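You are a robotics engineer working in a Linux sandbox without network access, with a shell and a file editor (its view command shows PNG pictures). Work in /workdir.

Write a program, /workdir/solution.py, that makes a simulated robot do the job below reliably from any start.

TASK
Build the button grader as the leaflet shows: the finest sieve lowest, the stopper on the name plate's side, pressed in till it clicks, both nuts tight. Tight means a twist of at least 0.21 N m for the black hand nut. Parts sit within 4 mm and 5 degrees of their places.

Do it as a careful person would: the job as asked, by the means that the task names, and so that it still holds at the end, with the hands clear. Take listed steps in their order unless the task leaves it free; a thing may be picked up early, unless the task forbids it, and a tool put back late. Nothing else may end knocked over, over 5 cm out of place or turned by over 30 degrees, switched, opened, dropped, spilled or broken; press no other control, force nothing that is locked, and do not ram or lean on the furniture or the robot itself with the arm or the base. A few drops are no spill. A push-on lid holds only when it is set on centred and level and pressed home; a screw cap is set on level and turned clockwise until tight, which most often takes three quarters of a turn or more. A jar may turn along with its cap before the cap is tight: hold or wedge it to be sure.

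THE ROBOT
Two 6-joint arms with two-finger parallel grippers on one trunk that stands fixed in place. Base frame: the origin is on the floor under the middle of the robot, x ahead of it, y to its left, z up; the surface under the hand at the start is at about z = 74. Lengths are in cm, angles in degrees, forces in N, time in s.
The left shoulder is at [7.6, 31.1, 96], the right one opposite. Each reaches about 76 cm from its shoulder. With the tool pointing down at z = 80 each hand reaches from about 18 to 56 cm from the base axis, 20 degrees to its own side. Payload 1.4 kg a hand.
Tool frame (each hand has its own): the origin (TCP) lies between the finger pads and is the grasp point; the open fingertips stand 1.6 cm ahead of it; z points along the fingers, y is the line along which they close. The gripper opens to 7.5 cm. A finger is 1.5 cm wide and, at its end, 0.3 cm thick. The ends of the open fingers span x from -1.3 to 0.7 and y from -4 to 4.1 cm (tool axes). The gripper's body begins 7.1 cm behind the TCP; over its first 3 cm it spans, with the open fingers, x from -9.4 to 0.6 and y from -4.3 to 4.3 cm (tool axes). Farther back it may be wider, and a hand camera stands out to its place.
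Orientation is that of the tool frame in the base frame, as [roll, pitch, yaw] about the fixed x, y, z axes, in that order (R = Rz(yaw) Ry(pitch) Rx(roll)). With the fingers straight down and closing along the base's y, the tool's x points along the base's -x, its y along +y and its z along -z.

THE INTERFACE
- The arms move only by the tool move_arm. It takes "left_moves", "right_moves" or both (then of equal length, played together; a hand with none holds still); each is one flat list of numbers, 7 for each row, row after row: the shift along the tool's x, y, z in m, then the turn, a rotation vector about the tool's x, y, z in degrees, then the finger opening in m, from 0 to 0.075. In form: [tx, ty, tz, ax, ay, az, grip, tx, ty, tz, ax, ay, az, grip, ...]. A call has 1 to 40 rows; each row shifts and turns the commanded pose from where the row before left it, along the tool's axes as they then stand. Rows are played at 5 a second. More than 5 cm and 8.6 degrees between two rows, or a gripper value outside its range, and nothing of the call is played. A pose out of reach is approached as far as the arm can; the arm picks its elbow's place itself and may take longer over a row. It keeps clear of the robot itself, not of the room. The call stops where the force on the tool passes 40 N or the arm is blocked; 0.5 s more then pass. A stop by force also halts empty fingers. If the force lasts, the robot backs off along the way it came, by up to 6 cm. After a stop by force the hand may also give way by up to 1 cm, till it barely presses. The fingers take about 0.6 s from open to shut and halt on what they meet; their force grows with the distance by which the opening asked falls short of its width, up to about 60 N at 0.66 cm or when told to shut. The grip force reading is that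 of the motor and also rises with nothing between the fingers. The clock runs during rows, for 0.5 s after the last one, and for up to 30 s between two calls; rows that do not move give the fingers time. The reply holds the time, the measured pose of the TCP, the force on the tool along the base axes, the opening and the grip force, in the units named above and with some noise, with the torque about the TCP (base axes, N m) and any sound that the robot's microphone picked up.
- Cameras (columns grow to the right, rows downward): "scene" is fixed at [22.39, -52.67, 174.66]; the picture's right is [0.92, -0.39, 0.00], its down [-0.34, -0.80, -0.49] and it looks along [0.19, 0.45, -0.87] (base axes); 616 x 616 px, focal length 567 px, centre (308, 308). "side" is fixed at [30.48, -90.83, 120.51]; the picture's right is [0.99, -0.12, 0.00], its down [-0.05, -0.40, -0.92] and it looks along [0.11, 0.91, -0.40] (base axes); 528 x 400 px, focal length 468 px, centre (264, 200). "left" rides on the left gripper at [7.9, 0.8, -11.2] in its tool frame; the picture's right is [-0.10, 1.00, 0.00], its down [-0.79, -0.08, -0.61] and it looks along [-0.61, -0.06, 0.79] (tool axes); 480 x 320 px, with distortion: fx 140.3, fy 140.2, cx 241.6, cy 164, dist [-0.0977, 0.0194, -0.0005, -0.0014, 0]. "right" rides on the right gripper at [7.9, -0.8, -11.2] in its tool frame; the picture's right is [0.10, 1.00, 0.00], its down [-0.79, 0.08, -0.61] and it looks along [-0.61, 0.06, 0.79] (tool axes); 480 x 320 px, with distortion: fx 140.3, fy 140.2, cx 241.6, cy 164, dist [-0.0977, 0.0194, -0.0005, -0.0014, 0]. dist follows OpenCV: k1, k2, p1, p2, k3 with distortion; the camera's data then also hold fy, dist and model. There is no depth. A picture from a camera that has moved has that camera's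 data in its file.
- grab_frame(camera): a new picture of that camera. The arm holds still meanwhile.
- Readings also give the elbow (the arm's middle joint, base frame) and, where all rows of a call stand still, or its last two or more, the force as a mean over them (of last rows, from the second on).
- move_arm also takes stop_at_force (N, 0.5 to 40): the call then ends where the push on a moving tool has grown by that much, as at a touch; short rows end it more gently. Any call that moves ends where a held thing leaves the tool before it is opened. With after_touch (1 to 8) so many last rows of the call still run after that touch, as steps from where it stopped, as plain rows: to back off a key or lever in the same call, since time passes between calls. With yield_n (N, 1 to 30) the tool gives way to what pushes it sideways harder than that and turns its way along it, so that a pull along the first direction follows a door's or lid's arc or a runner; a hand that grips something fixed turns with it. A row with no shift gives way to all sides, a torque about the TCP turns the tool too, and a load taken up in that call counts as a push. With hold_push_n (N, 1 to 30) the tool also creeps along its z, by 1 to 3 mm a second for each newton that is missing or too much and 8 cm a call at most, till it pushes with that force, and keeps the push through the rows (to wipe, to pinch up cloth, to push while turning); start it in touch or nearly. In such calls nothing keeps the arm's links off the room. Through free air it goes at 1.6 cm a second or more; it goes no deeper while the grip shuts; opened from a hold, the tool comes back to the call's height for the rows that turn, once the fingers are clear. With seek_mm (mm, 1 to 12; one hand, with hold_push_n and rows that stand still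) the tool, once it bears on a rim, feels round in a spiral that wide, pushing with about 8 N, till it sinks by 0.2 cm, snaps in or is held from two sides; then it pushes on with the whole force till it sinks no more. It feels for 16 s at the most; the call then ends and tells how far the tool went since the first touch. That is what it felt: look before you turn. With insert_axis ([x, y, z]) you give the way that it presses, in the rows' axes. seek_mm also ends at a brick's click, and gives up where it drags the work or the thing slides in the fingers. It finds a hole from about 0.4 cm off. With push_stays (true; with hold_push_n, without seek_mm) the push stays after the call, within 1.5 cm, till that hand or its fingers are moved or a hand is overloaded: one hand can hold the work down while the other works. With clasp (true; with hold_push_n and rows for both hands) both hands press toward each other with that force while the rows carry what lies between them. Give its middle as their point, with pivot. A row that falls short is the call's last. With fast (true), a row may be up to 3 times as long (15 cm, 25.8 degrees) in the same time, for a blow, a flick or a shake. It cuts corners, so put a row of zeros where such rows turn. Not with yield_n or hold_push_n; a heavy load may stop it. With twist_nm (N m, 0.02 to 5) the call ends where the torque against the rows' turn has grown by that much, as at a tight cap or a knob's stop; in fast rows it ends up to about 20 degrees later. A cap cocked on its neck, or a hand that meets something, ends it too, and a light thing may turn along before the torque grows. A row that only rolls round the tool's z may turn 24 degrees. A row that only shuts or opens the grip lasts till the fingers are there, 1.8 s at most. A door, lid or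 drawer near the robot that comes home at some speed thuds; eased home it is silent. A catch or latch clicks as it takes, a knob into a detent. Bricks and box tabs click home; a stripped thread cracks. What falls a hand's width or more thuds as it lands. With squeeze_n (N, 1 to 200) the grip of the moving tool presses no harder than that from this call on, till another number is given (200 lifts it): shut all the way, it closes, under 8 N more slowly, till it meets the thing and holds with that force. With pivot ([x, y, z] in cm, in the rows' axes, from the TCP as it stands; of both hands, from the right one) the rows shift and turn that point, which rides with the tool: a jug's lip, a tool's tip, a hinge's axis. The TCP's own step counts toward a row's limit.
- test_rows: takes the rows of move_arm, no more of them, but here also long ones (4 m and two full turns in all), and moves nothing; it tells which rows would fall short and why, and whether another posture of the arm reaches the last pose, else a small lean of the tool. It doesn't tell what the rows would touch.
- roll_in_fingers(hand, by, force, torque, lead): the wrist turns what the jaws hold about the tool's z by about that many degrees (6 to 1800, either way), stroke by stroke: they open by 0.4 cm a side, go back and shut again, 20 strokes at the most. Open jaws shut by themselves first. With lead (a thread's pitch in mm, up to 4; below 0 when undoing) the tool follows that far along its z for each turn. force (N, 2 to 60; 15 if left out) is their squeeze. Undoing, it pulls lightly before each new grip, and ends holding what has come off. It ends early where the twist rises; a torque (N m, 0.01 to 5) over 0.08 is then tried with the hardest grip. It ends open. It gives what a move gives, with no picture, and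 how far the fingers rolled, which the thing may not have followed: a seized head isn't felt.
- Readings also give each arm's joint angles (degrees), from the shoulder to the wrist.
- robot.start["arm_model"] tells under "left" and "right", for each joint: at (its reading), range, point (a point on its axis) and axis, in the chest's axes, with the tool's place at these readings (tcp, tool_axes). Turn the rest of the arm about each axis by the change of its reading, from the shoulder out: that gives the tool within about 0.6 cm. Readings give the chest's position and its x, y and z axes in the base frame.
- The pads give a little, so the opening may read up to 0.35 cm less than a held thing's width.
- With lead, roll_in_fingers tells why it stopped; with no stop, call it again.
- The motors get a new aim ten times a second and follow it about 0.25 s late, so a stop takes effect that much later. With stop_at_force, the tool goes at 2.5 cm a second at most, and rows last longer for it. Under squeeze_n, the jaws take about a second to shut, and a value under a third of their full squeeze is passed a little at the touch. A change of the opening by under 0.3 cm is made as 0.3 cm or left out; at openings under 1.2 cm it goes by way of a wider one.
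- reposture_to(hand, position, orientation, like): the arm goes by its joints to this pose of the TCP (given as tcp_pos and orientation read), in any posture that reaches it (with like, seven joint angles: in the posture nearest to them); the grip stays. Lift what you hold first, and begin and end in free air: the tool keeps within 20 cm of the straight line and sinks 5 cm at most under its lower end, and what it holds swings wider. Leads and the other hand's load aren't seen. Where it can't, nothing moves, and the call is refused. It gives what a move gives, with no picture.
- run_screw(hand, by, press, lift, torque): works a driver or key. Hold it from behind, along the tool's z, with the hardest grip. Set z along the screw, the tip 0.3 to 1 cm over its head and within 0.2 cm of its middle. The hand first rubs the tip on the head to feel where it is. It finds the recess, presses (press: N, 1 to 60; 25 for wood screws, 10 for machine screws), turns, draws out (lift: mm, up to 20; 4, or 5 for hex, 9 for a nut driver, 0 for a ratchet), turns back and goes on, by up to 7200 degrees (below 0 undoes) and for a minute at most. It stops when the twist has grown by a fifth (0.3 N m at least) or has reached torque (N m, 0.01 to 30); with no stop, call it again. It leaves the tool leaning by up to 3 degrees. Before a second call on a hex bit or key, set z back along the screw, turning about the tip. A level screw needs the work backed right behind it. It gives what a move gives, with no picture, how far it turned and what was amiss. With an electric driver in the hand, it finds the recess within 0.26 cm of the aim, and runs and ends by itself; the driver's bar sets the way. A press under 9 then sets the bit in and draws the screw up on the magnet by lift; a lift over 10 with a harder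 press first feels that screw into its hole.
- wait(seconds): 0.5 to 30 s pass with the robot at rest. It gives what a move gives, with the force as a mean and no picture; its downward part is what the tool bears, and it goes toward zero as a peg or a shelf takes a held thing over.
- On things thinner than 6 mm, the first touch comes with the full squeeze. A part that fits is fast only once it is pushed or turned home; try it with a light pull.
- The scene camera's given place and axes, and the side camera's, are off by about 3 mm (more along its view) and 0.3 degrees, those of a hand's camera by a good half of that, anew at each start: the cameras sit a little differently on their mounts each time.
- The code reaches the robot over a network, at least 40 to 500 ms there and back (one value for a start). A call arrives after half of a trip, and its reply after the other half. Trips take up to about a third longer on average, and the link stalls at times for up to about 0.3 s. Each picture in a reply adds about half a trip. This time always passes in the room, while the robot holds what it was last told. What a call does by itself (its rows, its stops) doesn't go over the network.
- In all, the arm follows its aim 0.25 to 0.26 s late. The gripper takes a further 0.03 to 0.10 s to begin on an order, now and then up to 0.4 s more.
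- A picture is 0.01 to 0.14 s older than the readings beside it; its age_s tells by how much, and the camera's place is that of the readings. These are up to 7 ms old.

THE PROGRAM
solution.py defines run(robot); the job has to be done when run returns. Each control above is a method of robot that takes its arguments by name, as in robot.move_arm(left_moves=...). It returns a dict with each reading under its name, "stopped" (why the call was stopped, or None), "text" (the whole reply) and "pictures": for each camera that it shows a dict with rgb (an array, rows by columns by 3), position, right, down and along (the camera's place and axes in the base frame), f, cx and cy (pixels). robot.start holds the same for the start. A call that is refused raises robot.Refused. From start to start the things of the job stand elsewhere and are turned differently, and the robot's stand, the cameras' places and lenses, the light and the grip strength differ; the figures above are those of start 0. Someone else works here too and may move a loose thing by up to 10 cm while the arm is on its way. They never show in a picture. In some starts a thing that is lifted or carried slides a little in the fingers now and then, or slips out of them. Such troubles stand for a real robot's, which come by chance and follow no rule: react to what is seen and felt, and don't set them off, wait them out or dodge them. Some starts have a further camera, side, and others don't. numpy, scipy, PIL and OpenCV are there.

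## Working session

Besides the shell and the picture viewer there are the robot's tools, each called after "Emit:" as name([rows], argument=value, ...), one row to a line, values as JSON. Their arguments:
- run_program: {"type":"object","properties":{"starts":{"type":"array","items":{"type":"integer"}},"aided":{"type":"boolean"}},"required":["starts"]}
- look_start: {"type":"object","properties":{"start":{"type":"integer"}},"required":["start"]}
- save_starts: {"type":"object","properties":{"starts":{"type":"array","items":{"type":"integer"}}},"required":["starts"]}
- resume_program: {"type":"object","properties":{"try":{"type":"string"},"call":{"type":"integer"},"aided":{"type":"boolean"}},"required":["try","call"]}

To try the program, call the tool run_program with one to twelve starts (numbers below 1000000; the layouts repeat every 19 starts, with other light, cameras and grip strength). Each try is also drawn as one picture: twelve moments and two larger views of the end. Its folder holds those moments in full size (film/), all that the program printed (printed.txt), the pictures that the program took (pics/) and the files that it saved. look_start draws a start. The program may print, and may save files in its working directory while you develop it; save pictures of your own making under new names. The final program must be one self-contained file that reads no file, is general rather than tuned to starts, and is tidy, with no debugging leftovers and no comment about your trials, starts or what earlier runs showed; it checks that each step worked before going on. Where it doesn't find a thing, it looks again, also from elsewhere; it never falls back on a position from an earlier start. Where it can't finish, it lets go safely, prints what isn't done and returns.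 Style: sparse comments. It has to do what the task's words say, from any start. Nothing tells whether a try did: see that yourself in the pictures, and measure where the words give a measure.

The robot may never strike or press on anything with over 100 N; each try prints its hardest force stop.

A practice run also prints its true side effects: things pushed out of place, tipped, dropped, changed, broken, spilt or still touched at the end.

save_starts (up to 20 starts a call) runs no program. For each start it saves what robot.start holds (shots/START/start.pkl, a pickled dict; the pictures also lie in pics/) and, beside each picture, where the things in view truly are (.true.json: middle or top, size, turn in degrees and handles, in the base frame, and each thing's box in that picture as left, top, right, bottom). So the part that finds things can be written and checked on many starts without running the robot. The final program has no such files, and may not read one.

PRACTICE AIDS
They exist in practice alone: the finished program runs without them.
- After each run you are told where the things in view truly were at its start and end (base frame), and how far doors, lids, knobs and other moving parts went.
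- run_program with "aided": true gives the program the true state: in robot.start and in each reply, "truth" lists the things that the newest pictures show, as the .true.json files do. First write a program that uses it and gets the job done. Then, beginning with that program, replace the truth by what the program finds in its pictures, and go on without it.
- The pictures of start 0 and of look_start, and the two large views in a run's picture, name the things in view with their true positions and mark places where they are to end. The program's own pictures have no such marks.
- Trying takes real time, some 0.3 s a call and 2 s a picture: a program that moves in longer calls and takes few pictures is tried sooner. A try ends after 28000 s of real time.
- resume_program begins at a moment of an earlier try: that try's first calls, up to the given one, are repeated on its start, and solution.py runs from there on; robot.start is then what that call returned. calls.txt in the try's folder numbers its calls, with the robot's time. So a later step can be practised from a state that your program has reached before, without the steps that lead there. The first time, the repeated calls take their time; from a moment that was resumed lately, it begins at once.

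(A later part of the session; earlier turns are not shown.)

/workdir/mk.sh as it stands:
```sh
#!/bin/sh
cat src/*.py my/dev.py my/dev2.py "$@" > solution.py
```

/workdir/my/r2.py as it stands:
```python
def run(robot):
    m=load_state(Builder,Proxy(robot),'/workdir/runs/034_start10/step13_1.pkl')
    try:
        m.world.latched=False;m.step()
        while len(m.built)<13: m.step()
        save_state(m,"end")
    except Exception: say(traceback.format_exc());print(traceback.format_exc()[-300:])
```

Emit:
run_program(starts=[122,123,124,125,126,127,128,129,130,138,139,142])

```text
start 122: the program ran to its end; ended at 1501 s after 698 calls; force stops 0; side effects: none; picture: runs/054_start122/film.png
truly, at the start (base frame, cm): grader base middle [39.1, 19.6, 86.4], turned -95.0 degrees; white catch pan middle [53.8, 61.2, 75.5], turned -126.0 degrees; red sieve middle [50.0, -2.2, 75.5], turned -116.0 degrees; yellow sieve middle [30.0, 41.3, 75.5], turned -70.0 degrees; green sieve middle [34.5, -30.9, 75.5], turned 25.0 degrees; blue sieve middle [35.0, 70.5, 75.5], turned -81.0 degrees; black sieve middle [30.6, -3.8, 75.5], turned -45.0 degrees; wooden lid middle [47.3, 39.8, 75.5], turned -92.0 degrees; cross bar middle [51.7, 20.5, 74.6], turned 99.0 degrees; rubber buffer middle [19.3, -0.1, 74.5], turned -107.0 degrees; rubber buffer middle [23.5, -29.5, 74.5], turned 131.0 degrees; orange stopper middle [23.4, -19.8, 75.1], turned -101.0 degrees; black hand nut middle [50.2, -14.8, 74.8], turned 136.0 degrees; black hand nut middle [45.9, -21.4, 74.8], turned -126.0 degrees
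truly, at the end (base frame, cm): grader base middle [38.2, 12.7, 86.4], turned -103.0 degrees; white catch pan middle [38.2, 12.8, 78.8], turned 77.0 degrees; red sieve middle [38.2, 12.9, 81.3], turned -103.0 degrees; yellow sieve middle [38.1, 12.8, 83.8], turned 167.0 degrees; green sieve middle [38.2, 12.8, 86.3], turned 167.0 degrees; blue sieve middle [38.1, 12.8, 88.8], turned 167.0 degrees; black sieve middle [38.1, 12.8, 91.3], turned -103.0 degrees; wooden lid middle [38.2, 12.7, 93.8], turned -103.0 degrees; cross bar middle [38.1, 12.8, 96.1], turned 77.0 degrees; rubber buffer middle [36.0, 3.8, 97.2], turned -53.0 degrees; rubber buffer middle [40.1, 21.7, 97.2], turned 146.0 degrees; orange stopper middle [35.3, 13.3, 93.9], turned -24.0 degrees; black hand nut middle [40.2, 21.7, 98.5], turned -146.0 degrees; black hand nut middle [36.1, 3.8, 98.5], turned -68.0 degrees
Setback: the green is not where it was
The button grader is built.

start 123: the program ran to its end; ended at 1455 s after 654 calls; force stops 0; side effects: none; picture: runs/054_start123/film.png
truly, at the start (base frame, cm): grader base middle [44.2, 13.7, 86.4], turned -83.0 degrees; white catch pan middle [60.6, 53.7, 75.5], turned -43.0 degrees; red sieve middle [47.1, -7.4, 75.5], turned -89.0 degrees; yellow sieve middle [31.9, 34.6, 75.5], turned -105.0 degrees; green sieve middle [55.6, -24.9, 75.5], turned -144.0 degrees; blue sieve middle [28.1, 54.1, 75.5], turned -54.0 degrees; black sieve middle [33.0, -6.8, 75.5], turned -85.0 degrees; wooden lid middle [48.9, 35.6, 75.5], turned -100.0 degrees; cross bar middle [25.4, 17.3, 74.6], turned 136.0 degrees; rubber buffer middle [32.7, 6.0, 74.5], turned 12.0 degrees; rubber buffer middle [20.9, -15.0, 74.5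], turned -85.0 degrees; orange stopper middle [21.8, 1.4, 75.1], turned 156.0 degrees; black hand nut middle [56.2, -2.8, 74.8], turned -99.0 degrees; black hand nut middle [42.8, -36.1, 74.8], turned 149.0 degrees
truly, at the end (base frame, cm): grader base middle [42.1, 15.6, 86.4], turned -73.0 degrees; white catch pan middle [42.1, 15.6, 78.8], turned -163.0 degrees; red sieve middle [42.1, 15.7, 81.3], turned -163.0 degrees; yellow sieve middle [42.2, 15.7, 83.8], turned -163.0 degrees; green sieve middle [42.1, 15.6, 86.3], turned -73.0 degrees; blue sieve middle [42.1, 15.5, 88.8], turned -163.0 degrees; black sieve middle [42.0, 15.5, 91.3], turned -73.0 degrees; wooden lid middle [42.0, 15.5, 93.8], turned -72.0 degrees; cross bar middle [42.2, 15.6, 96.1], turned 107.0 degrees; rubber buffer middle [44.9, 6.9, 97.2], turned 9.0 degrees; rubber buffer middle [39.4, 24.4, 97.2], turned 11.0 degrees; orange stopper middle [39.2, 14.6, 93.9], turned -134.0 degrees; black hand nut middle [44.9, 6.8, 98.5], turned -102.0 degrees; black hand nut middle [39.4, 24.4, 98.5], turned -101.0 degrees
Setback: the stopper does not sit in its place
The button grader is built.

start 124: the program ran to its end; ended at 1744 s after 741 calls; force stops 0; side effects: none; picture: runs/054_start124/film.png
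truly, at the start (base frame, cm): grader base middle [59.9, 7.9, 86.4], turned -95.0 degrees; white catch pan middle [66.6, 46.5, 75.5], turned 137.0 degrees; red sieve middle [58.9, -13.9, 75.5], turned 165.0 degrees; yellow sieve middle [38.6, 31.5, 75.5], turned 84.0 degrees; green sieve middle [57.5, -31.5, 75.5], turned -78.0 degrees; blue sieve middle [43.7, 47.8, 75.5], turned -77.0 degrees; black sieve middle [36.6, -15.0, 75.5], turned -114.0 degrees; wooden lid middle [60.4, 28.9, 75.5], turned 12.0 degrees; cross bar middle [34.0, 10.7, 74.6], turned -118.0 degrees; rubber buffer middle [41.6, -46.7, 74.5], turned 77.0 degrees; rubber buffer middle [30.9, -39.7, 74.5], turned -143.0 degrees; orange stopper middle [46.7, 9.5, 75.1], turned -133.0 degrees; black hand nut middle [46.4, -42.4, 74.8], turned -90.0 degrees; black hand nut middle [36.5, -27.0, 74.8], turned -95.0 degrees
truly, at the end (base frame, cm): grader base middle [40.5, -3.3, 86.4], turned -111.0 degrees; white catch pan middle [40.5, -3.2, 78.8], turned -21.0 degrees; red sieve middle [40.5, -3.1, 81.3], turned 159.0 degrees; yellow sieve middle [40.6, -3.1, 83.8], turned -21.0 degrees; green sieve middle [40.5, -3.2, 86.3], turned -111.0 degrees; blue sieve middle [40.5, -3.2, 88.8], turned -111.0 degrees; black sieve middle [40.4, -3.3, 91.3], turned -21.0 degrees; wooden lid middle [40.4, -3.3, 93.8], turned -110.0 degrees; cross bar middle [40.4, -3.3, 96.1], turned -111.0 degrees; rubber buffer middle [37.1, -11.9, 97.2], turned 147.0 degrees; rubber buffer middle [43.8, 5.3, 97.2], turned -23.0 degrees; orange stopper middle [37.6, -2.3, 93.9], turned -143.0 degrees; black hand nut middle [43.9, 5.3, 98.5], turned -22.0 degrees; black hand nut middle [37.2, -11.8, 98.5], turned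 -58.0 degrees
The button grader is built.

start 125: the program ran to its end; ended at 1756 s after 777 calls; force stops 0; side effects: none; picture: runs/054_start125/film.png
truly, at the start (base frame, cm): grader base middle [53.5, 10.1, 86.4], turned 179.0 degrees; white catch pan middle [63.5, 48.3, 75.5], turned -67.0 degrees; red sieve middle [63.7, -6.1, 75.5], turned 73.0 degrees; yellow sieve middle [34.2, 28.5, 75.5], turned -95.0 degrees; green sieve middle [53.1, -28.2, 75.5], turned -90.0 degrees; blue sieve middle [46.6, 48.5, 75.5], turned -103.0 degrees; black sieve middle [39.0, -13.0, 75.5], turned 11.0 degrees; wooden lid middle [61.9, 27.0, 75.5], turned -94.0 degrees; cross bar middle [36.6, 9.2, 74.6], turned 85.0 degrees; rubber buffer middle [42.6, -24.1, 74.5], turned -83.0 degrees; rubber buffer middle [61.0, -42.5, 74.5], turned 83.0 degrees; orange stopper middle [43.1, -35.4, 75.1], turned -125.0 degrees; black hand nut middle [28.2, -1.6, 74.8], turned 113.0 degrees; black hand nut middle [52.7, -2.2, 74.8], turned 53.0 degrees
truly, at the end (base frame, cm): grader base middle [43.2, 6.4, 86.4], turned -118.0 degrees; white catch pan middle [43.2, 6.4, 78.8], turned -28.0 degrees; red sieve middle [43.2, 6.5, 81.3], turned 152.0 degrees; yellow sieve middle [43.3, 6.4, 83.8], turned -28.0 degrees; green sieve middle [43.3, 6.4, 86.3], turned -28.0 degrees; blue sieve middle [43.3, 6.4, 88.8], turned -28.0 degrees; black sieve middle [43.3, 6.3, 91.3], turned 152.0 degrees; wooden lid middle [43.2, 6.4, 93.8], turned -118.0 degrees; cross bar middle [43.1, 6.5, 96.1], turned 62.0 degrees; rubber buffer middle [38.9, -1.7, 97.2], turned -21.0 degrees; rubber buffer middle [47.4, 14.6, 97.2], turned 147.0 degrees; orange stopper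 middle [40.6, 7.8, 93.9], turned -63.0 degrees; black hand nut middle [47.5, 14.6, 98.5], turned -176.0 degrees; black hand nut middle [39.0, -1.7, 98.5], turned 78.0 degrees
Setback: the black is not where it was
The button grader is built.

start 126: the program ran to its end; ended at 1049 s after 524 calls; force stops 0; side effects: none; picture: runs/054_start126/film.png
truly, at the start (base frame, cm): grader base middle [48.7, 6.1, 86.4], turned -83.0 degrees; white catch pan middle [55.7, 46.4, 75.5], turned 11.0 degrees; red sieve middle [60.6, -18.3, 75.5], turned 0.0 degrees; yellow sieve middle [37.2, 26.0, 75.5], turned -89.0 degrees; green sieve middle [60.7, -33.7, 75.5], turned -139.0 degrees; blue sieve middle [37.0, 43.0, 75.5], turned 70.0 degrees; black sieve middle [40.3, -19.1, 75.5], turned -102.0 degrees; wooden lid middle [57.0, 27.7, 75.5], turned -78.0 degrees; cross bar middle [31.0, 0.4, 74.6], turned -99.0 degrees; rubber buffer middle [33.8, -35.7, 74.5], turned -12.0 degrees; rubber buffer middle [52.4, -46.4, 74.5], turned -98.0 degrees; orange stopper middle [65.1, 2.8, 75.1], turned -9.0 degrees; black hand nut middle [34.1, -31.0, 74.8], turned 111.0 degrees; black hand nut middle [46.1, -38.0, 74.8], turned 54.0 degrees
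truly, at the end (base frame, cm): grader base middle [41.4, -13.3, 86.4], turned -106.0 degrees; white catch pan middle [53.0, -16.1, 79.7], turned -106.0 degrees; red sieve middle [55.7, -16.9, 79.7], turned 72.0 degrees; yellow sieve middle [58.3, -17.8, 79.7], turned -159.0 degrees; green sieve middle [60.9, -18.7, 79.7], turned -107.0 degrees; blue sieve middle [64.7, -19.7, 79.7], turned 16.0 degrees; black sieve middle [67.5, -20.7, 79.7], turned -104.0 degrees; wooden lid middle [63.8, 3.8, 77.0], turned -109.0 degrees; cross bar middle [31.0, 0.4, 74.6], turned -99.0 degrees; rubber buffer middle [33.8, -35.7, 74.5], turned -12.0 degrees; rubber buffer middle [52.4, -46.4, 74.5], turned -98.0 degrees; orange stopper middle [65.3, 2.6, 75.4], turned -10.0 degrees; black hand nut middle [34.1, -31.0, 74.8], turned 111.0 degrees; black hand nut middle [46.1, -38.0, 74.8], turned 54.0 degrees
Setback: the red is not where it was
Setback: the stopper is not where it was
Setback: the stopper is not where it was
Setback: the stopper is not where it was
Setback: the stopper is not where it was
Setback: the stopper was not gripped
Setback: cannot find the stopper
Stopped: cannot find the stopper
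Not done: fitting stopper, bar, buffer, buffer, nut, nut

start 127: the program ran to its end; ended at 1594 s after 748 calls; force stops 0; side effects: none; picture: runs/054_start127/film.png
truly, at the start (base frame, cm): grader base middle [49.8, 10.8, 86.4], turned -91.0 degrees; white catch pan middle [61.2, 55.5, 75.5], turned -24.0 degrees; red sieve middle [63.2, -10.8, 75.5], turned 171.0 degrees; yellow sieve middle [42.6, 35.0, 75.5], turned -118.0 degrees; green sieve middle [70.4, -26.6, 75.5], turned -112.0 degrees; blue sieve middle [40.3, 55.2, 75.5], turned -123.0 degrees; black sieve middle [34.7, -11.7, 75.5], turned -103.0 degrees; wooden lid middle [59.5, 33.8, 75.5], turned -92.0 degrees; cross bar middle [34.6, 12.5, 74.6], turned 98.0 degrees; rubber buffer middle [50.2, -39.4, 74.5], turned -145.0 degrees; rubber buffer middle [44.7, -23.4, 74.5], turned -23.0 degrees; orange stopper middle [36.8, -29.7, 75.1], turned -23.0 degrees; black hand nut middle [32.4, -40.6, 74.8], turned -7.0 degrees; black hand nut middle [51.6, -19.4, 74.8], turned -16.0 degrees
truly, at the end (base frame, cm): grader base middle [41.5, 4.0, 86.4], turned -113.0 degrees; white catch pan middle [41.6, 4.0, 78.8], turned 157.0 degrees; red sieve middle [41.6, 4.1, 81.3], turned 157.0 degrees; yellow sieve middle [41.6, 4.1, 83.8], turned 157.0 degrees; green sieve middle [41.5, 4.1, 86.3], turned -23.0 degrees; blue sieve middle [41.4, 4.1, 88.8], turned 67.0 degrees; black sieve middle [41.4, 4.0, 91.3], turned -113.0 degrees; wooden lid middle [41.5, 4.0, 93.8], turned -113.0 degrees; cross bar middle [41.4, 3.9, 96.1], turned 67.0 degrees; rubber buffer middle [45.1, 12.4, 97.2], turned -84.0 degrees; rubber buffer middle [37.9, -4.5, 97.2], turned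 23.0 degrees; orange stopper middle [38.7, 5.2, 93.9], turned 34.0 degrees; black hand nut middle [45.1, 12.5, 98.5], turned 91.0 degrees; black hand nut middle [37.9, -4.5, 98.5], turned 32.0 degrees
The button grader is built.

start 128: the program ran to its end; ended at 1714 s after 862 calls; force stops 0; side effects: none; picture: runs/054_start128/film.png
truly, at the start (base frame, cm): grader base middle [51.9, 5.6, 86.4], turned -91.0 degrees; white catch pan middle [63.2, 44.8, 75.5], turned -40.0 degrees; red sieve middle [61.8, -13.9, 75.5], turned 83.0 degrees; yellow sieve middle [38.2, 29.0, 75.5], turned 80.0 degrees; green sieve middle [66.6, -40.4, 75.5], turned -103.0 degrees; blue sieve middle [44.6, 44.8, 75.5], turned -10.0 degrees; black sieve middle [36.5, -18.8, 75.5], turned -41.0 degrees; wooden lid middle [57.3, 26.1, 75.5], turned -99.0 degrees; cross bar middle [33.9, 9.9, 74.6], turned -74.0 degrees; rubber buffer middle [31.3, -45.1, 74.5], turned 53.0 degrees; rubber buffer middle [51.1, -26.5, 74.5], turned 136.0 degrees; orange stopper middle [37.4, -5.1, 75.1], turned -168.0 degrees; black hand nut middle [43.9, -31.1, 74.8], turned 62.0 degrees; black hand nut middle [47.1, -41.9, 74.8], turned -134.0 degrees
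truly, at the end (base frame, cm): grader base middle [41.7, -2.7, 86.4], turned -82.0 degrees; white catch pan middle [41.8, -2.6, 78.8], turned -82.0 degrees; red sieve middle [41.8, -2.6, 81.3], turned 98.0 degrees; yellow sieve middle [41.8, -2.7, 83.8], turned 8.0 degrees; green sieve middle [41.7, -2.7, 86.3], turned 8.0 degrees; blue sieve middle [41.6, -2.8, 88.8], turned -82.0 degrees; black sieve middle [41.6, -2.9, 91.3], turned 8.0 degrees; wooden lid middle [41.6, -2.8, 93.8], turned -82.0 degrees; cross bar middle [41.6, -2.6, 96.1], turned -82.0 degrees; rubber buffer middle [42.9, -11.8, 97.2], turned -173.0 degrees; rubber buffer middle [40.4, 6.4, 97.2], turned -173.0 degrees; orange stopper middle [38.6, -3.2, 93.9], turned 159.0 degrees; black hand nut middle [40.5, 6.4, 98.5], turned 125.0 degrees; black hand nut middle [43.0, -11.8, 98.5], turned -76.0 degrees
Setback: a move was stopped: stopped in row 6 (left hand): the held thing left the tool; the commanded pose is now the measured one
Setback: a move was stopped: stopped in row 10 (left hand): the held thing left the tool; the commanded pose is now the measured one
Setback: the red would not go in
Setback: the buffer is not where it was
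The button grader is built.

start 129: the program ran to its end; ended at 1544 s after 709 calls; force stops 0; side effects: none; picture: runs/054_start129/film.png
truly, at the start (base frame, cm): grader base middle [53.1, 8.4, 86.4], turned -94.0 degrees; white catch pan middle [58.4, 49.7, 75.5], turned 86.0 degrees; red sieve middle [49.7, -13.7, 75.5], turned -64.0 degrees; yellow sieve middle [39.5, 31.3, 75.5], turned 9.0 degrees; green sieve middle [64.6, -34.5, 75.5], turned 77.0 degrees; blue sieve middle [41.7, 48.7, 75.5], turned 72.0 degrees; black sieve middle [33.5, -11.7, 75.5], turned -82.0 degrees; wooden lid middle [57.5, 32.4, 75.5], turned -106.0 degrees; cross bar middle [35.5, 13.7, 74.6], turned -131.0 degrees; rubber buffer middle [63.7, -5.1, 74.5], turned 171.0 degrees; rubber buffer middle [34.9, -24.7, 74.5], turned -20.0 degrees; orange stopper middle [35.9, -37.7, 75.1], turned -153.0 degrees; black hand nut middle [42.0, -42.3, 74.8], turned 101.0 degrees; black hand nut middle [51.0, -41.0, 74.8], turned 18.0 degrees
truly, at the end (base frame, cm): grader base middle [45.6, 4.7, 86.4], turned -116.0 degrees; white catch pan middle [45.6, 4.7, 78.8], turned -26.0 degrees; red sieve middle [45.6, 4.7, 81.3], turned -26.0 degrees; yellow sieve middle [45.6, 4.7, 83.8], turned -116.0 degrees; green sieve middle [45.7, 4.7, 86.3], turned 154.0 degrees; blue sieve middle [45.8, 4.6, 88.8], turned -26.0 degrees; black sieve middle [45.7, 4.7, 91.3], turned -116.0 degrees; wooden lid middle [45.6, 4.7, 93.8], turned -116.0 degrees; cross bar middle [45.5, 4.7, 96.1], turned -116.0 degrees; rubber buffer middle [49.6, 12.9, 97.2], turned -154.0 degrees; rubber buffer middle [41.5, -3.6, 97.2], turned 30.0 degrees; orange stopper middle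 [42.9, 6.1, 93.9], turned -79.0 degrees; black hand nut middle [49.7, 12.9, 98.5], turned -179.0 degrees; black hand nut middle [41.5, -3.6, 98.5], turned 79.0 degrees
Setback: the nut is not where it was
The button grader is built.

start 130: the program ran to its end; ended at 1357 s after 660 calls; force stops 0; side effects: none; picture: runs/054_start130/film.png
truly, at the start (base frame, cm): grader base middle [48.7, 4.8, 86.4], turned -88.0 degrees; white catch pan middle [59.8, 45.6, 75.5], turned 23.0 degrees; red sieve middle [53.1, -16.7, 75.5], turned -169.0 degrees; yellow sieve middle [34.2, 28.2, 75.5], turned -137.0 degrees; green sieve middle [52.8, -37.8, 75.5], turned -32.0 degrees; blue sieve middle [32.4, 49.5, 75.5], turned -20.0 degrees; black sieve middle [37.4, -16.1, 75.5], turned -96.0 degrees; wooden lid middle [53.3, 26.1, 75.5], turned -101.0 degrees; cross bar middle [32.0, 5.1, 74.6], turned 94.0 degrees; rubber buffer middle [40.7, -48.6, 74.5], turned -178.0 degrees; rubber buffer middle [25.4, -13.3, 74.5], turned 52.0 degrees; orange stopper middle [34.8, -38.2, 75.1], turned 153.0 degrees; black hand nut middle [37.5, -26.0, 74.8], turned -111.0 degrees; black hand nut middle [30.1, -30.4, 74.8], turned 27.0 degrees
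truly, at the end (base frame, cm): grader base middle [43.2, 1.0, 86.4], turned -99.0 degrees; white catch pan middle [43.2, 1.1, 78.8], turned -99.0 degrees; red sieve middle [43.3, 1.1, 81.3], turned -99.0 degrees; yellow sieve middle [43.3, 1.2, 83.8], turned 171.0 degrees; green sieve middle [43.3, 1.2, 86.3], turned 81.0 degrees; blue sieve middle [43.2, 1.1, 88.8], turned 171.0 degrees; black sieve middle [43.1, 1.1, 91.3], turned -99.0 degrees; wooden lid middle [43.1, 1.1, 93.8], turned -99.0 degrees; cross bar middle [43.1, 1.0, 96.1], turned 81.0 degrees; rubber buffer middle [41.8, -8.1, 97.2], turned -64.0 degrees; rubber buffer middle [44.6, 10.2, 97.2], turned 41.0 degrees; orange stopper middle [40.1, 1.6, 93.9], turned 163.0 degrees; black hand nut middle [41.8, -8.0, 98.5], turned -67.0 degrees; black hand nut middle [44.6, 10.1, 98.5], turned 98.0 degrees
The button grader is built.

start 138: the program ran to its end; ended at 1740 s after 757 calls; force stops 0; side effects: none; picture: runs/054_start138/film.png
truly, at the start (base frame, cm): grader base middle [53.3, 16.7, 86.4], turned -91.0 degrees; white catch pan middle [76.0, 49.1, 75.5], turned -130.0 degrees; red sieve middle [62.6, -5.5, 75.5], turned -106.0 degrees; yellow sieve middle [39.1, 39.1, 75.5], turned -96.0 degrees; green sieve middle [47.2, -30.4, 75.5], turned -161.0 degrees; blue sieve middle [38.5, 56.5, 75.5], turned 172.0 degrees; black sieve middle [36.1, -12.6, 75.5], turned -1.0 degrees; wooden lid middle [60.1, 39.3, 75.5], turned -85.0 degrees; cross bar middle [35.5, 18.2, 74.6], turned -81.0 degrees; rubber buffer middle [30.8, -23.2, 74.5], turned -87.0 degrees; rubber buffer middle [38.4, -0.6, 74.5], turned -131.0 degrees; orange stopper middle [50.7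, -1.0, 75.1], turned -151.0 degrees; black hand nut middle [72.9, -25.2, 74.8], turned 9.0 degrees; black hand nut middle [51.5, -15.6, 74.8], turned -37.0 degrees
truly, at the end (base frame, cm): grader base middle [43.1, 7.9, 86.4], turned -122.0 degrees; white catch pan middle [43.2, 8.0, 78.8], turned 148.0 degrees; red sieve middle [43.2, 8.0, 81.3], turned -32.0 degrees; yellow sieve middle [43.2, 7.9, 83.8], turned 148.0 degrees; green sieve middle [43.2, 7.9, 86.3], turned -122.0 degrees; blue sieve middle [43.1, 8.0, 88.8], turned 58.0 degrees; black sieve middle [43.1, 8.0, 91.3], turned 58.0 degrees; wooden lid middle [43.0, 8.1, 93.8], turned -122.0 degrees; cross bar middle [43.1, 8.0, 96.1], turned -122.0 degrees; rubber buffer middle [48.0, 15.8, 97.2], turned 22.0 degrees; rubber buffer middle [38.2, 0.2, 97.2], turned -124.0 degrees; orange stopper middle [40.5, 9.7, 93.9], turned -154.0 degrees; black hand nut middle [48.0, 15.7, 98.5], turned 76.0 degrees; black hand nut middle [38.2, 0.2, 98.5], turned 17.0 degrees
The button grader is built.

start 139: the program ran to its end; ended at 1718 s after 816 calls; force stops 0; side effects: none; picture: runs/054_start139/film.png
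truly, at the start (base frame, cm): grader base middle [60.4, 9.6, 86.4], turned 39.0 degrees; white catch pan middle [57.1, 53.2, 75.5], turned 156.0 degrees; red sieve middle [64.6, -16.1, 75.5], turned -109.0 degrees; yellow sieve middle [42.1, 33.9, 75.5], turned -82.0 degrees; green sieve middle [53.9, -37.1, 75.5], turned 13.0 degrees; blue sieve middle [40.3, 51.3, 75.5], turned -67.0 degrees; black sieve middle [46.8, -10.7, 75.5], turned -88.0 degrees; wooden lid middle [68.7, 36.5, 75.5], turned -161.0 degrees; cross bar middle [44.3, 11.4, 74.6], turned -90.0 degrees; rubber buffer middle [48.3, -22.4, 74.5], turned 13.0 degrees; rubber buffer middle [41.7, -41.8, 74.5], turned 48.0 degrees; orange stopper middle [36.8, 7.8, 75.1], turned -19.0 degrees; black hand nut middle [38.7, -30.5, 74.8], turned -170.0 degrees; black hand nut middle [37.8, -21.7, 74.8], turned 4.0 degrees
truly, at the end (base frame, cm): grader base middle [43.8, 4.0, 86.4], turned 78.0 degrees; white catch pan middle [43.8, 4.0, 78.8], turned 168.0 degrees; red sieve middle [43.9, 4.0, 81.3], turned -12.0 degrees; yellow sieve middle [43.9, 4.0, 83.8], turned 168.0 degrees; green sieve middle [43.8, 3.9, 86.3], turned 78.0 degrees; blue sieve middle [43.8, 4.0, 88.8], turned 168.0 degrees; black sieve middle [43.7, 4.1, 91.3], turned -102.0 degrees; wooden lid middle [43.6, 4.0, 93.8], turned 78.0 degrees; cross bar middle [43.8, 3.9, 96.1], turned -102.0 degrees; rubber buffer middle [41.8, -5.0, 97.2], turned 78.0 degrees; rubber buffer middle [45.7, 12.9, 97.2], turned 138.0 degrees; orange stopper middle [46.6, 3.4, 93.9], turned -1.0 degrees; black hand nut middle [41.9, -5.0, 98.5], turned -126.0 degrees; black hand nut middle [45.7, 13.0, 98.5], turned 60.0 degrees
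The button grader is built.

start 142: the program ran to its end; ended at 1555 s after 685 calls; force stops 0; side effects: none; picture: runs/054_start142/film.png
truly, at the start (base frame, cm): grader base middle [44.2, 13.7, 86.4], turned -83.0 degrees; white catch pan middle [60.6, 53.7, 75.5], turned -43.0 degrees; red sieve middle [47.1, -7.4, 75.5], turned -89.0 degrees; yellow sieve middle [31.9, 34.6, 75.5], turned -105.0 degrees; green sieve middle [55.6, -24.9, 75.5], turned -144.0 degrees; blue sieve middle [28.1, 54.1, 75.5], turned -54.0 degrees; black sieve middle [33.0, -6.8, 75.5], turned -85.0 degrees; wooden lid middle [48.9, 35.6, 75.5], turned -100.0 degrees; cross bar middle [25.4, 17.3, 74.6], turned 136.0 degrees; rubber buffer middle [32.7, 6.0, 74.5], turned 12.0 degrees; rubber buffer middle [20.9, -15.0, 74.5], turned -85.0 degrees; orange stopper middle [21.8, 1.4, 75.1], turned 156.0 degrees; black hand nut middle [56.2, -2.8, 74.8], turned -99.0 degrees; black hand nut middle [42.8, -36.1, 74.8], turned 149.0 degrees
truly, at the end (base frame, cm): grader base middle [42.4, 15.5, 86.4], turned -73.0 degrees; white catch pan middle [42.4, 15.5, 78.8], turned -163.0 degrees; red sieve middle [42.4, 15.5, 81.3], turned -163.0 degrees; yellow sieve middle [42.4, 15.6, 83.8], turned -163.0 degrees; green sieve middle [42.4, 15.6, 86.3], turned -73.0 degrees; blue sieve middle [42.5, 15.5, 88.8], turned -163.0 degrees; black sieve middle [42.4, 15.5, 91.3], turned -73.0 degrees; wooden lid middle [42.4, 15.5, 93.8], turned -73.0 degrees; cross bar middle [42.3, 15.5, 96.1], turned 107.0 degrees; rubber buffer middle [45.0, 6.8, 97.2], turned -10.0 degrees; rubber buffer middle [39.6, 24.3, 97.2], turned 1.0 degrees; orange stopper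 middle [39.5, 14.7, 93.9], turned -136.0 degrees; black hand nut middle [45.1, 6.7, 98.5], turned -101.0 degrees; black hand nut middle [39.7, 24.3, 98.5], turned -88.0 degrees
Setback: a move was stopped: stopped in row 16 (left hand): the held thing left the tool; the commanded pose is now the measured one
Setback: the bar is not where it was
The button grader is built.
```

View /workdir/runs/054_start126/film.png

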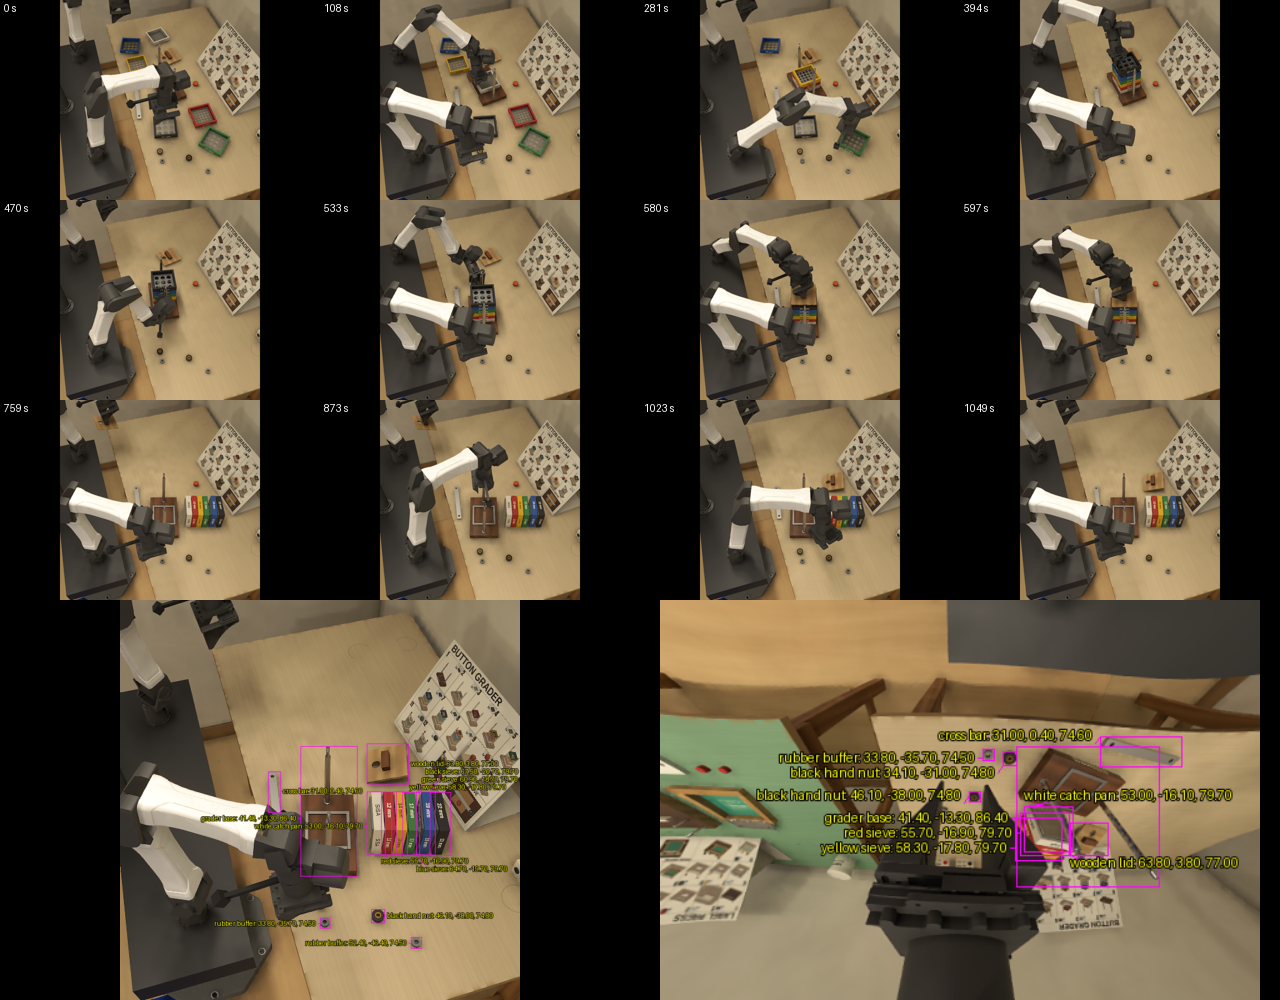

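```bash
cd /workdir && ls runs/054_start126/film && ls runs/054_start126/pics | wc -l && ls runs/054_start126/pics | grep png | tr '\n' ' ' | tail -c 3000; echo; cat my/show.py; cat my/res.sh; cat my/r1.py
```

```text
00_0s.png
01_108s.png
02_281s.png
03_394s.png
04_470s.png
05_533s.png
06_580s.png
07_597s.png
08_759s.png
09_873s.png
10_1023s.png
11_1049s.png
472
ng 034_right.png 037_scene.png 040_left.png 042_left.png 047_left.png 049_left.png 053_left.png 054_scene.png 058_left.png 059_scene.png 063_left.png 064_scene.png 067_left.png 068_scene.png 073_right.png 075_right.png 078_scene.png 079_left.png 080_right.png 083_right.png 086_right.png 093_right.png 095_right.png 098_right.png 099_scene.png 104_right.png 107_right.png 109_right.png 113_right.png 115_right.png 119_right.png 120_scene.png 124_right.png 125_scene.png 129_right.png 130_scene.png 133_right.png 134_scene.png 137_right.png 138_scene.png 142_left.png 144_left.png 148_left.png 150_left.png 154_left.png 155_scene.png 157_left.png 158_scene.png 160_left.png 161_scene.png 164_left.png 165_scene.png 168_left.png 169_scene.png 172_right.png 177_right.png 182_right.png 184_right.png 188_right.png 189_scene.png 194_right.png 195_scene.png 198_right.png 199_scene.png 202_right.png 203_scene.png 206_left.png 209_left.png 214_left.png 216_left.png 219_left.png 220_scene.png 223_left.png 224_scene.png 227_left.png 228_scene.png 231_left.png 232_scene.png 234_left.png 236_left.png 240_left.png 242_left.png 245_left.png 246_scene.png 251_left.png 252_scene.png 255_left.png 256_scene.png 259_left.png 260_scene.png 263_right.png 269_right.png 270_scene.png 272_right.png 273_scene.png 275_right.png 276_scene.png 278_right.png 279_scene.png 283_right.png 284_scene.png 286_right.png 292_right.png 293_scene.png 295_right.png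 296_scene.png 298_right.png 299_scene.png 301_right.png 302_scene.png 306_right.png 307_scene.png 309_right.png 315_right.png 316_scene.png 318_right.png 319_scene.png 321_right.png 322_scene.png 324_right.png 325_scene.png 329_right.png 330_scene.png 333_left.png 341_left.png 342_scene.png 344_left.png 345_scene.png 347_left.png 348_scene.png 350_left.png 351_scene.png 355_left.png 356_scene.png 358_left.png 361_left.png 365_left.png 367_left.png 371_left.png 372_scene.png 375_left.png 376_scene.png 378_left.png 379_scene.png 382_left.png 383_scene.png 386_left.png 387_scene.png 389_left.png 396_left.png 398_left.png 400_scene.png 401_left.png 402_right.png 404_left.png 406_left.png 409_right.png 410_scene.png 413_left.png 416_right.png 418_right.png 419_scene.png 422_left.png 424_left.png 426_scene.png 427_left.png 428_right.png 430_left.png 432_left.png 435_right.png 436_scene.png 439_left.png 441_left.png 443_scene.png 444_left.png 445_right.png 447_left.png 449_left.png 452_right.png 453_scene.png 456_left.png 459_right.png 461_right.png 462_scene.png 465_left.png 467_left.png 469_scene.png 470_left.png 471_right.png 473_left.png 475_left.png 478_right.png 479_scene.png 482_left.png 485_right.png 487_right.png 488_scene.png 491_left.png 498_left.png 509_left.png 511_scene.png 512_left.png 513_right.png 515_left.png 517_left.png 520_right.png 521_scene.png 524_left.png 527_right.png 529_right.png 530_scene.png 533_left.png 535_left.png 538_right.png 539_scene.png 541_right.png 544_left.png 547_right.png 548_scene.png 550_right.png 
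import sys,cv2,numpy as np
# usage: show.py out scale cols files...
out,k,cols=sys.argv[1],float(sys.argv[2]),int(sys.argv[3])
ims=[]
for f in sys.argv[4:]:
    box=None
    if ':' in f: f,b=f.split(':');box=list(map(int,b.split(',')))
    im=cv2.imread(f)
    if box: im=im[box[1]:box[3],box[0]:box[2]]
    im=cv2.resize(im,None,fx=k,fy=k,interpolation=cv2.INTER_CUBIC if k>=1 else cv2.INTER_AREA)
    cv2.putText(im,f.split('/')[-1][:-4],(4,16),0,.55,(0,255,255),1);ims.append(im)
H=max(i.shape[0] for i in ims);W=max(i.shape[1] for i in ims)
rows=(len(ims)+cols-1)//cols
c=np.zeros((H*rows,W*cols,3),np.uint8)
for n,i in enumerate(ims): c[n//cols*H:n//cols*H+i.shape[0],n%cols*W:n%cols*W+i.shape[1]]=i
cv2.imwrite(out,c)
#!/bin/sh
# res.sh run state nbuilt : builds a resume program and prints the call number
D=$(ls -d /workdir/runs/$1* | head -1)
cat > /workdir/my/r2.py <<EOT
def run(robot):
    m=load_state(Builder,Proxy(robot),'$D/$2.pkl')
    try:
        ${4:-pass}
        while len(m.built)<$3: m.step()
        save_state(m,"end")
    except Exception: say(traceback.format_exc());print(traceback.format_exc()[-300:])
EOT
cd /workdir && ./mk.sh my/r2.py; basename $D; grep "STATE $2\$" $D/log.txt
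def run(robot):
    m=Builder(Proxy(robot))
    try:
        m.build();say('DONE');print('DONE')
    except Exception as why: say(traceback.format_exc());print(traceback.format_exc()[-150:]);m.give_up(why)
```

```bash
cd /workdir && cat src/i_moves.py src/k_base.py
```

```text
# ---------------------------------------------------------------- moving

# Places of the left hand from which it surveys the table; the right hand's are mirrored.
SURVEY = ((24, 30, 101, 0, 6), (31, 11, 103, -35, 12), (40, 17, 103, -80, 22), (52, 27, 102, -5, 36),
          (40, 40, 101, 75, 16), (33, 50, 99, 15, 8))
REST = (24, 42, 100, 5, 8)
# What errors in x, y, z and about them count for.
EVEN = (1, 1, 0.7, 0.08, 0.08, 0.1)


def mirrored(arm, place):
    return np.r_[place, 0] * (1, arm.side, 1, arm.side, 1, 1)


class Mover:
    def __init__(self, robot):
        self.robot, self.world = robot, World(robot)
        self.arms, self.belief = self.world.arms, self.world.belief

    def play(self, arm, route, free=True, force=(0, 0, 0), **options):
        """Plays a route of joint angles; free says that the hand touches nothing. Returns why it stopped, if it did."""
        before, rows = arm.linkage.q, np.array(arm.rows(route, force), float)
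        for some in np.split(rows, range(40, len(rows), 40)):
            moves = {arm.name + "_moves": (some / (100, 100, 100, 1, 1, 1, 100)).ravel().tolist()}
            reply = self.world.listen(self.robot.move_arm(**moves, **options))
            stopped, touched = reply["stopped"], "leant on" in reply["text"]
            short = re.search(r"out of reach.*?row (\d+)", reply["text"])
            for row in some[:int(short[1])] if short else some:
                arm.command = arm.command @ twist(row[:6])
            if stopped or touched or short:
                break
        arm.read(reply, route)
        self.world.other(arm).read(reply)
        if stopped:
            arm.command = read_pose(reply, arm.name)
        if stopped or touched or short:
            arm.forget()
            arm.adrift = True
        elif free and len(route):
            arm.learn(before)
        if short and len(route) and norm(route[-1] - arm.linkage.q) > 6:
            arm.failed.append(arm.place)
            raise Trouble(f"the {arm.name} hand fell short")
        if touched:
            raise Trouble("an arm touched something")
        if stopped and not ("twist_nm" in options and "torque" in stopped):
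            raise Trouble(f"a move was stopped: {stopped}")
        return stopped

    def grip(self, arm, opening, squeeze=200):
        arm.grip = opening
        self.world.views.clear()
        self.play(arm, [], squeeze_n=squeeze)
        width = opening
        for _ in range(3):
            if abs(arm.width - width) < 0.1:
                break
            width = arm.width
            self.play(arm, [])

    def reach(self, arm, T, within=0.15, weights=EVEN):
        """Goes straight to a pose near by and corrects till the tool is there."""
        if arm.trim(T, weights)[1] > 0.8:
            self.slide(arm, T, 0.4)
        for _ in range(5):
            q, error = arm.trim(T, weights)
            if error < within or np.allclose(q, arm.linkage.q):
                break
            if error > 2.5:
                arm.adrift = True
                raise Trouble(f"the {arm.name} hand is held back")
            self.play(arm, [q])

    def travel(self, arm, T, opening=None):
        load = None if arm.held is None else load_points(arm.held.kind, arm.held.T)
        width = arm.width if opening is None else max(arm.width, opening)
        places = Planner(self.world, arm).path(coordinates(T), width, load)
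        arm.grip = arm.grip if opening is None else opening
        self.play(arm, arm.route(places, 1.0 if load is None else 0.7))

    def slide(self, arm, T, pace=0.4, free=True):
        self.play(arm, arm.route([coordinates(T)], pace), free)

    def rest(self, arm):
        if norm(arm.place - mirrored(arm, REST)) > 6:
            self.travel(arm, tool_poses(mirrored(arm, REST)))
        if arm.adrift:
            self.anchor(arm)

    def anchor(self, arm):
        """A call that ends early leaves the commanded pose only roughly known; this sets it to where the arm stands."""
        name, now = arm.name, self.world.listen(self.robot.wait(seconds=0.5))
        place, angles, joints = (list(now[f"{name}_{key}"]) for key in ("tcp_pos", "orientation", "joint angles"))
        with contextlib.suppress(self.robot.Refused):
            arm.read(self.world.listen(self.robot.reposture_to(hand=name, position=place, orientation=angles, like=joints)))
            arm.command, arm.adrift = read_pose(now, name), False
            arm.forget()

    def survey(self):
        world = self.world
        large = [kind for kind in KIT if SHAPES[kind].radius > 3 and kind != "bar"]
        world.look("scene")
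        world.search(large, 1)
        for arm in self.arms.values():
            clear = arm.place + (-2, 0, max(0, 101 - arm.place[2]), 0, 0, 0)
            self.play(arm, arm.route([clear, mirrored(arm, SURVEY[0])]))
        for arm in self.arms.values():
            for place in SURVEY:
                self.play(arm, arm.route([mirrored(arm, place)]))
                world.look(arm.name)
                if len(world.things) < 3:
                    world.search(large, 1)
            self.play(arm, arm.route([mirrored(arm, REST)]))
        world.look("scene")
        world.weed(13)
        world.search(KIT, 13)
        for thing in world.all("base") + world.all("lid"):
            world.turn_round(thing, world.recall(13))
        world.map_table()


# ---------------------------------------------------------------- drawing the base near

GYRATION, DRAG = 10.0, 6.0
PULLS = np.array([(s, length * np.cos(a), length * np.sin(a)) for s in (1, -1) for length in (4, 8)
                  for a in np.radians(np.arange(0, 360, 30))])
# Heading off the line toward the other rod, and tilt, of a hand that takes a rod low down.
ROD_GRASPS = np.array(list(itertools.product(range(-66, 67, 22), (63, 72))), float)
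ROD_HEIGHT = 8.5


def flats(B):
    """Poses on the table from an array of x, y and yaw."""
    return tool_poses(np.stack(np.broadcast_arrays(B[..., 0], B[..., 1], TABLE, B[..., 2], 0, 0), -1)) * (-1, 1, -1, 1)


def dragged(B, pulls, steps=4):
    """The places that a base slides through while one of its rods is pulled."""
    way = [B]
    for _ in range(steps):
        turn = np.radians(way[-1][..., 2])
        lever = ROD_X * pulls[..., :1] * np.stack([-np.sin(turn), np.cos(turn)], -1)
        step = pulls[..., 1:] / steps
        spin = (lever * step).sum(-1, keepdims=True) / (GYRATION ** 2 + ROD_X ** 2)
        way.append(way[-1] + np.concatenate([step - spin * lever, np.degrees(spin)], -1))
    return np.stack(np.broadcast_arrays(*way), -2)


def rod_grasps(B, end):
    """Tool poses that hold the rod at one end of a base."""
    B, end = B[..., None, :], np.asarray(end)[..., None]
    turn = np.radians(B[..., 2])
    return tool_poses(np.stack(np.broadcast_arrays(
        B[..., 0] + end * ROD_X * np.cos(turn), B[..., 1] + end * ROD_X * np.sin(turn), TABLE + ROD_HEIGHT,
        B[..., 2] + 90 + 90 * end + ROD_GRASPS[:, 0], ROD_GRASPS[:, 1], 0), -1))


def intrusion(B, P):
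    """How deep the deepest of the points lies inside each base's outline."""
    W = flats(B)
    local = np.einsum("...ni,...ij->...nj", P[:, :2] - W[..., None, :2, 3], W[..., :2, :2])
    return (SHAPES["base"].high[:2] - np.abs(local)).min(-1).max(-1)


class Hauler(Handler):
    def top_cost(self, B):
        """How awkward the bar and the nuts would be with the base at each place."""
        W, arms = flats(B), self.arms.values()
        options = [grasp for grasp in grasps("bar") if grasp.family[0] in (10, 20, 30, 40) and grasp.family[1] in (-2, 0)]
        T = raised(W, ROD_SHOULDER + 4.2)[:, None] @ np.array([grasp.T for grasp in options])
        q = np.array([arm.rough_angles(T) for arm in arms])
        bar = 6 * shortfall(slack(q), 0, 14) + np.square(q[..., 4:] / (55, 100)).sum(-1) + [grasp.cost for grasp in options]
        cost = np.minimum(bar.min((0, 2)), 12) + 0.06 * np.abs(B[:, 1] - np.median([thing.W[1, 3] for thing in self.loose]))
        for end in (1, -1):
            rod = W[:, :2, 3] + end * ROD_X * W[:, :2, 0]
            away = np.min([norm(rod - arm.origin[:2, 3]) for arm in arms], 0)
            cost += np.clip(away - 43, 0, 4) ** 2 / 8 + np.maximum(away - 47, 0) + np.maximum(33 - away, 0)
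        return cost + sum(self.shadow_cost(W, thing) for thing in self.loose if thing.kind not in TRAYS)

    def shadow_cost(self, W, thing):
        """How much the base would be in the way of an arm that reaches low for a far part."""
        berths = [np.zeros(len(W))]
        for arm in self.arms.values():
            line = (thing.W - arm.origin)[:2, 3]
            posts = np.array([W[:, :2, 3] + end * ROD_X * W[:, :2, 0] for end in (1, 0, -1)]) - arm.origin[:2, 3]
            apart = norm(posts - np.clip(posts @ line / (line @ line), 0, 1)[..., None] * line) - [[0], [6.5], [0]]
            berths.append(apart.min(0) + np.maximum(58 - norm(line), 0) - np.maximum(norm(line) - 68, 0) * 3)
        return 2 * np.clip((8.5 - np.max(berths, 0)) / 3, 0, 2) ** 2

    def plan_pulls(self, banned):
        """A beam search for the pulls that bring the base well within reach; returns them with the places passed."""
        start = np.array([*self.base.W[:2, 3], yaw_of(self.base.W)])
        outline = np.array([(x, y, 0, 1) for x in (-11.5, -4, 4, 11.5) for y in (-7, 0, 7)]).T
        parts = [apply(thing.W, thing.shape.points[thing.shape.rank < 20 / len(thing.shape.rank)]) for thing in self.loose]
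        B, effort, hits, pulls = start[None], np.zeros(1), np.zeros((1, len(parts)), bool), np.zeros((1, 0), int)
        best = (self.top_cost(B)[0] - 1, pulls[0])
        for level in range(6):
            before, pull = np.divmod(np.arange(len(B) * len(PULLS)), len(PULLS))
            way = dragged(B[before], PULLS[pull])[:, ::2]
            margin = lookup(self.world.table, np.swapaxes(flats(way) @ outline, -1, -2)).min(-1)
            T = rod_grasps(way[:, ::2], PULLS[pull, :1])
            ease = np.max([slack(arm.rough_angles(T)).min(1) for arm in self.arms.values()], (0, 2))
            keep = (margin[:, 1:].min(1) >= np.minimum(margin[:, 0], 3)) & (ease > 4) & ~(np.isin(pull, banned) & (level == 0))
            if not keep.any():
                break
            before, pull, way = before[keep], pull[keep], way[keep]
            hits = hits[before] | np.array([intrusion(way[:, 1:], P).max(1) > -1.5 for P in parts]).T
            B, pulls = way[:, -1], np.c_[pulls[before], pull]
            effort = effort[before] + 0.3 + 0.03 * norm(PULLS[pull, 1:]) + shortfall(ease[keep], 3, 12)
            total = self.top_cost(B) + effort + 0.8 * hits.sum(1)
            order = np.argsort(total)
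            order = order[np.sort(np.unique((B[order] / (2.5, 2.5, 12)).round(), axis=0, return_index=True)[1])[:30]]
            if total[order[0]] < best[0]:
                best = (total[order[0]], pulls[order[0]])
            B, effort, hits, pulls = B[order], effort[order], hits[order], pulls[order]
        places = [start]
        for pull in best[1]:
            places += list(dragged(places[-1], PULLS[pull])[1:])
        return best[1], np.array(places)

    def stand_ins(self, B):
        base = Body(flats(B), kind="base")
        return [base] + [Body(thing.T, base, thing.kind) for thing in self.built]

    def pull(self, pull, way):
        """Takes a rod low down and draws it; returns False where no hand can."""
        ends = rod_grasps(way[[0, -1]], pull[0])
        back = ends[0].copy()
        back[:, :2, 3] -= 4.5 * unit(back[:, :2, 2])
        costs = {arm: Planner(self.world, arm, neighbour=False).pose_costs(3.4, ends[0], back)
                 + Planner(self.world, arm, self.loose, False).pose_costs(3.4, ends[1]) for arm in self.arms.values()}
        arm = min(costs, key=lambda arm: costs[arm].min())
        k, base = costs[arm].argmin(), self.base
        if np.isinf(costs[arm][k]):
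            return False
        grasp, ready = inv(base.W) @ ends[0][k], inv(base.W) @ back[k]
        self.rest(self.world.other(arm))
        self.travel(arm, base.W @ ready, 3.4)
        if not seen(self.sight(arm, base, spread(base, 0.05, 0, 0.2, 0))):
            self.lose(base, "is not where it was")
        self.reach(arm, base.W @ ready, 0.3)
        self.reach(arm, base.W @ grasp, 0.2)
        self.grip(arm, 0, 35)
        if abs(arm.width - 1.35) > 0.4:
            raise Trouble("the rod was not gripped")
        lead = arm.lead.copy()
        for B in way[1:]:
            arm.unsettle(2)
            self.play(arm, arm.route([coordinates(flats(B) @ grasp)], 0.25), force=DRAG * unit(np.r_[pull[1:], 0]))
            W = arm.hand.W @ inv(grasp)
            rod = apply(W, (pull[0] * ROD_X, 0, ROD_HEIGHT))[:2] - apply(base.W, (pull[0] * ROD_X, 0, 0))[:2]
            now = dragged(np.array([*base.W[:2, 3], yaw_of(base.W)]), np.r_[pull[0], rod])[-1]
            self.world.hang(base, None, flats(now), spread(base, 0.4, 0.15, 3, 0.02))
            self.loosen_stack(0.05)
            self.world.look(arm.name, "scene")
        arm.lead = lead
        self.play(arm, [arm.linkage.q] * 3, False)
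        self.grip(arm, 3.4)
        self.slide(arm, shifted(arm.hand.W, np.r_[-4.5 * unit(arm.hand.W[:2, 2]), 0]))
        if not seen(self.sight(arm, base, spread(base, 0.2, 0.05, 1, 0), "scene")):
            self.lose(base, "did not follow the pull")
        return True

    def shut_in(self, thing, later):
        """Whether a part that is easily picked now would be hard to pick beside the moved base."""
        if norm((thing.W - later[0].W)[:2, 3]) > 28:
            return False
        then = cheapest(self.options(thing.kind, thing.W, later + [other for other in self.loose if other is not thing]))
        return then > 8 and then > cheapest(self.pick_options(thing)) + 4

    def set_aside(self, thing, way):
        picks, later = self.pick_options(thing), self.stand_ins(way[-1])
        seat = next(seat for kind, seat in SEATS[len(self.built):] if kind == thing.kind)
        places = self.seat_options(thing.kind, later[0].W @ seat, later) if thing.kind == "bar" else {}
        _, move, W = self.best_detour(thing, picks, places, later, [Body(flats(B), kind="base") for B in way]) \
            if picks else (0, None, None)
        if move:
            self.pick(thing, move)
            self.set_down(move.arm, W)
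        return move is not None

    def draw_near(self):
        """Walks the base, rod by rod, to where the hands can work on its top; parts in the way are set aside first."""
        banned, moved = [], []
        for _ in range(30):
            pulls, way = self.plan_pulls(banned)
            if not len(pulls):
                return
            near = [thing for thing in self.loose if intrusion(way[1:5], apply(thing.W, thing.shape.points)).max() > -1.2]
            hidden = (thing for thing in self.loose if thing not in moved and self.shut_in(thing, self.stand_ins(way[-1])))
            thing = near[0] if near else next(hidden, None)
            moved.append(thing)
            if not (thing and self.set_aside(thing, way)):
                banned = [] if not near and self.pull(PULLS[pulls[0]], way[:5]) else banned + [pulls[0]]
```

```bash
cd /workdir && D=runs/054_start126/pics; sed -n 378,412p runs/054_start126/calls.txt | tr '\n' ';'; python3 my/show.py /tmp/a.png 0.9 3 $D/382_left.png $D/386_left.png $D/389_left.png $D/396_left.png $D/398_left.png $D/401_left.png; python3 my/show.py /tmp/b.png 1.1 3 $D/383_scene.png:150,50,550,450 $D/387_scene.png:150,50,550,450 $D/400_scene.png:150,50,550,450
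```

```text
378 636.7 s move_arm;379 636.7 s grab_frame;380 643.2 s move_arm;381 648.7 s move_arm;382 648.7 s grab_frame;383 648.8 s grab_frame;384 657.5 s move_arm;385 662.0 s move_arm;386 662.0 s grab_frame;387 669.2 s move_arm;388 673.7 s move_arm;389 673.8 s grab_frame;390 680.9 s move_arm;391 680.9 s grab_frame;392 681.0 s grab_frame;393 689.6 s move_arm;394 697.4 s move_arm;395 697.5 s grab_frame;396 699.4 s move_arm;397 699.5 s grab_frame;398 707.4 s move_arm;399 707.5 s grab_frame;400 707.6 s grab_frame;401 707.7 s grab_frame;402 715.5 s move_arm;403 715.6 s grab_frame;404 721.8 s move_arm;405 721.8 s grab_frame;406 728.3 s move_arm;407 733.8 s move_arm;408 733.8 s grab_frame;409 733.9 s grab_frame;410 743.2 s move_arm;411 750.6 s move_arm;412 750.7 s grab_frame;
```

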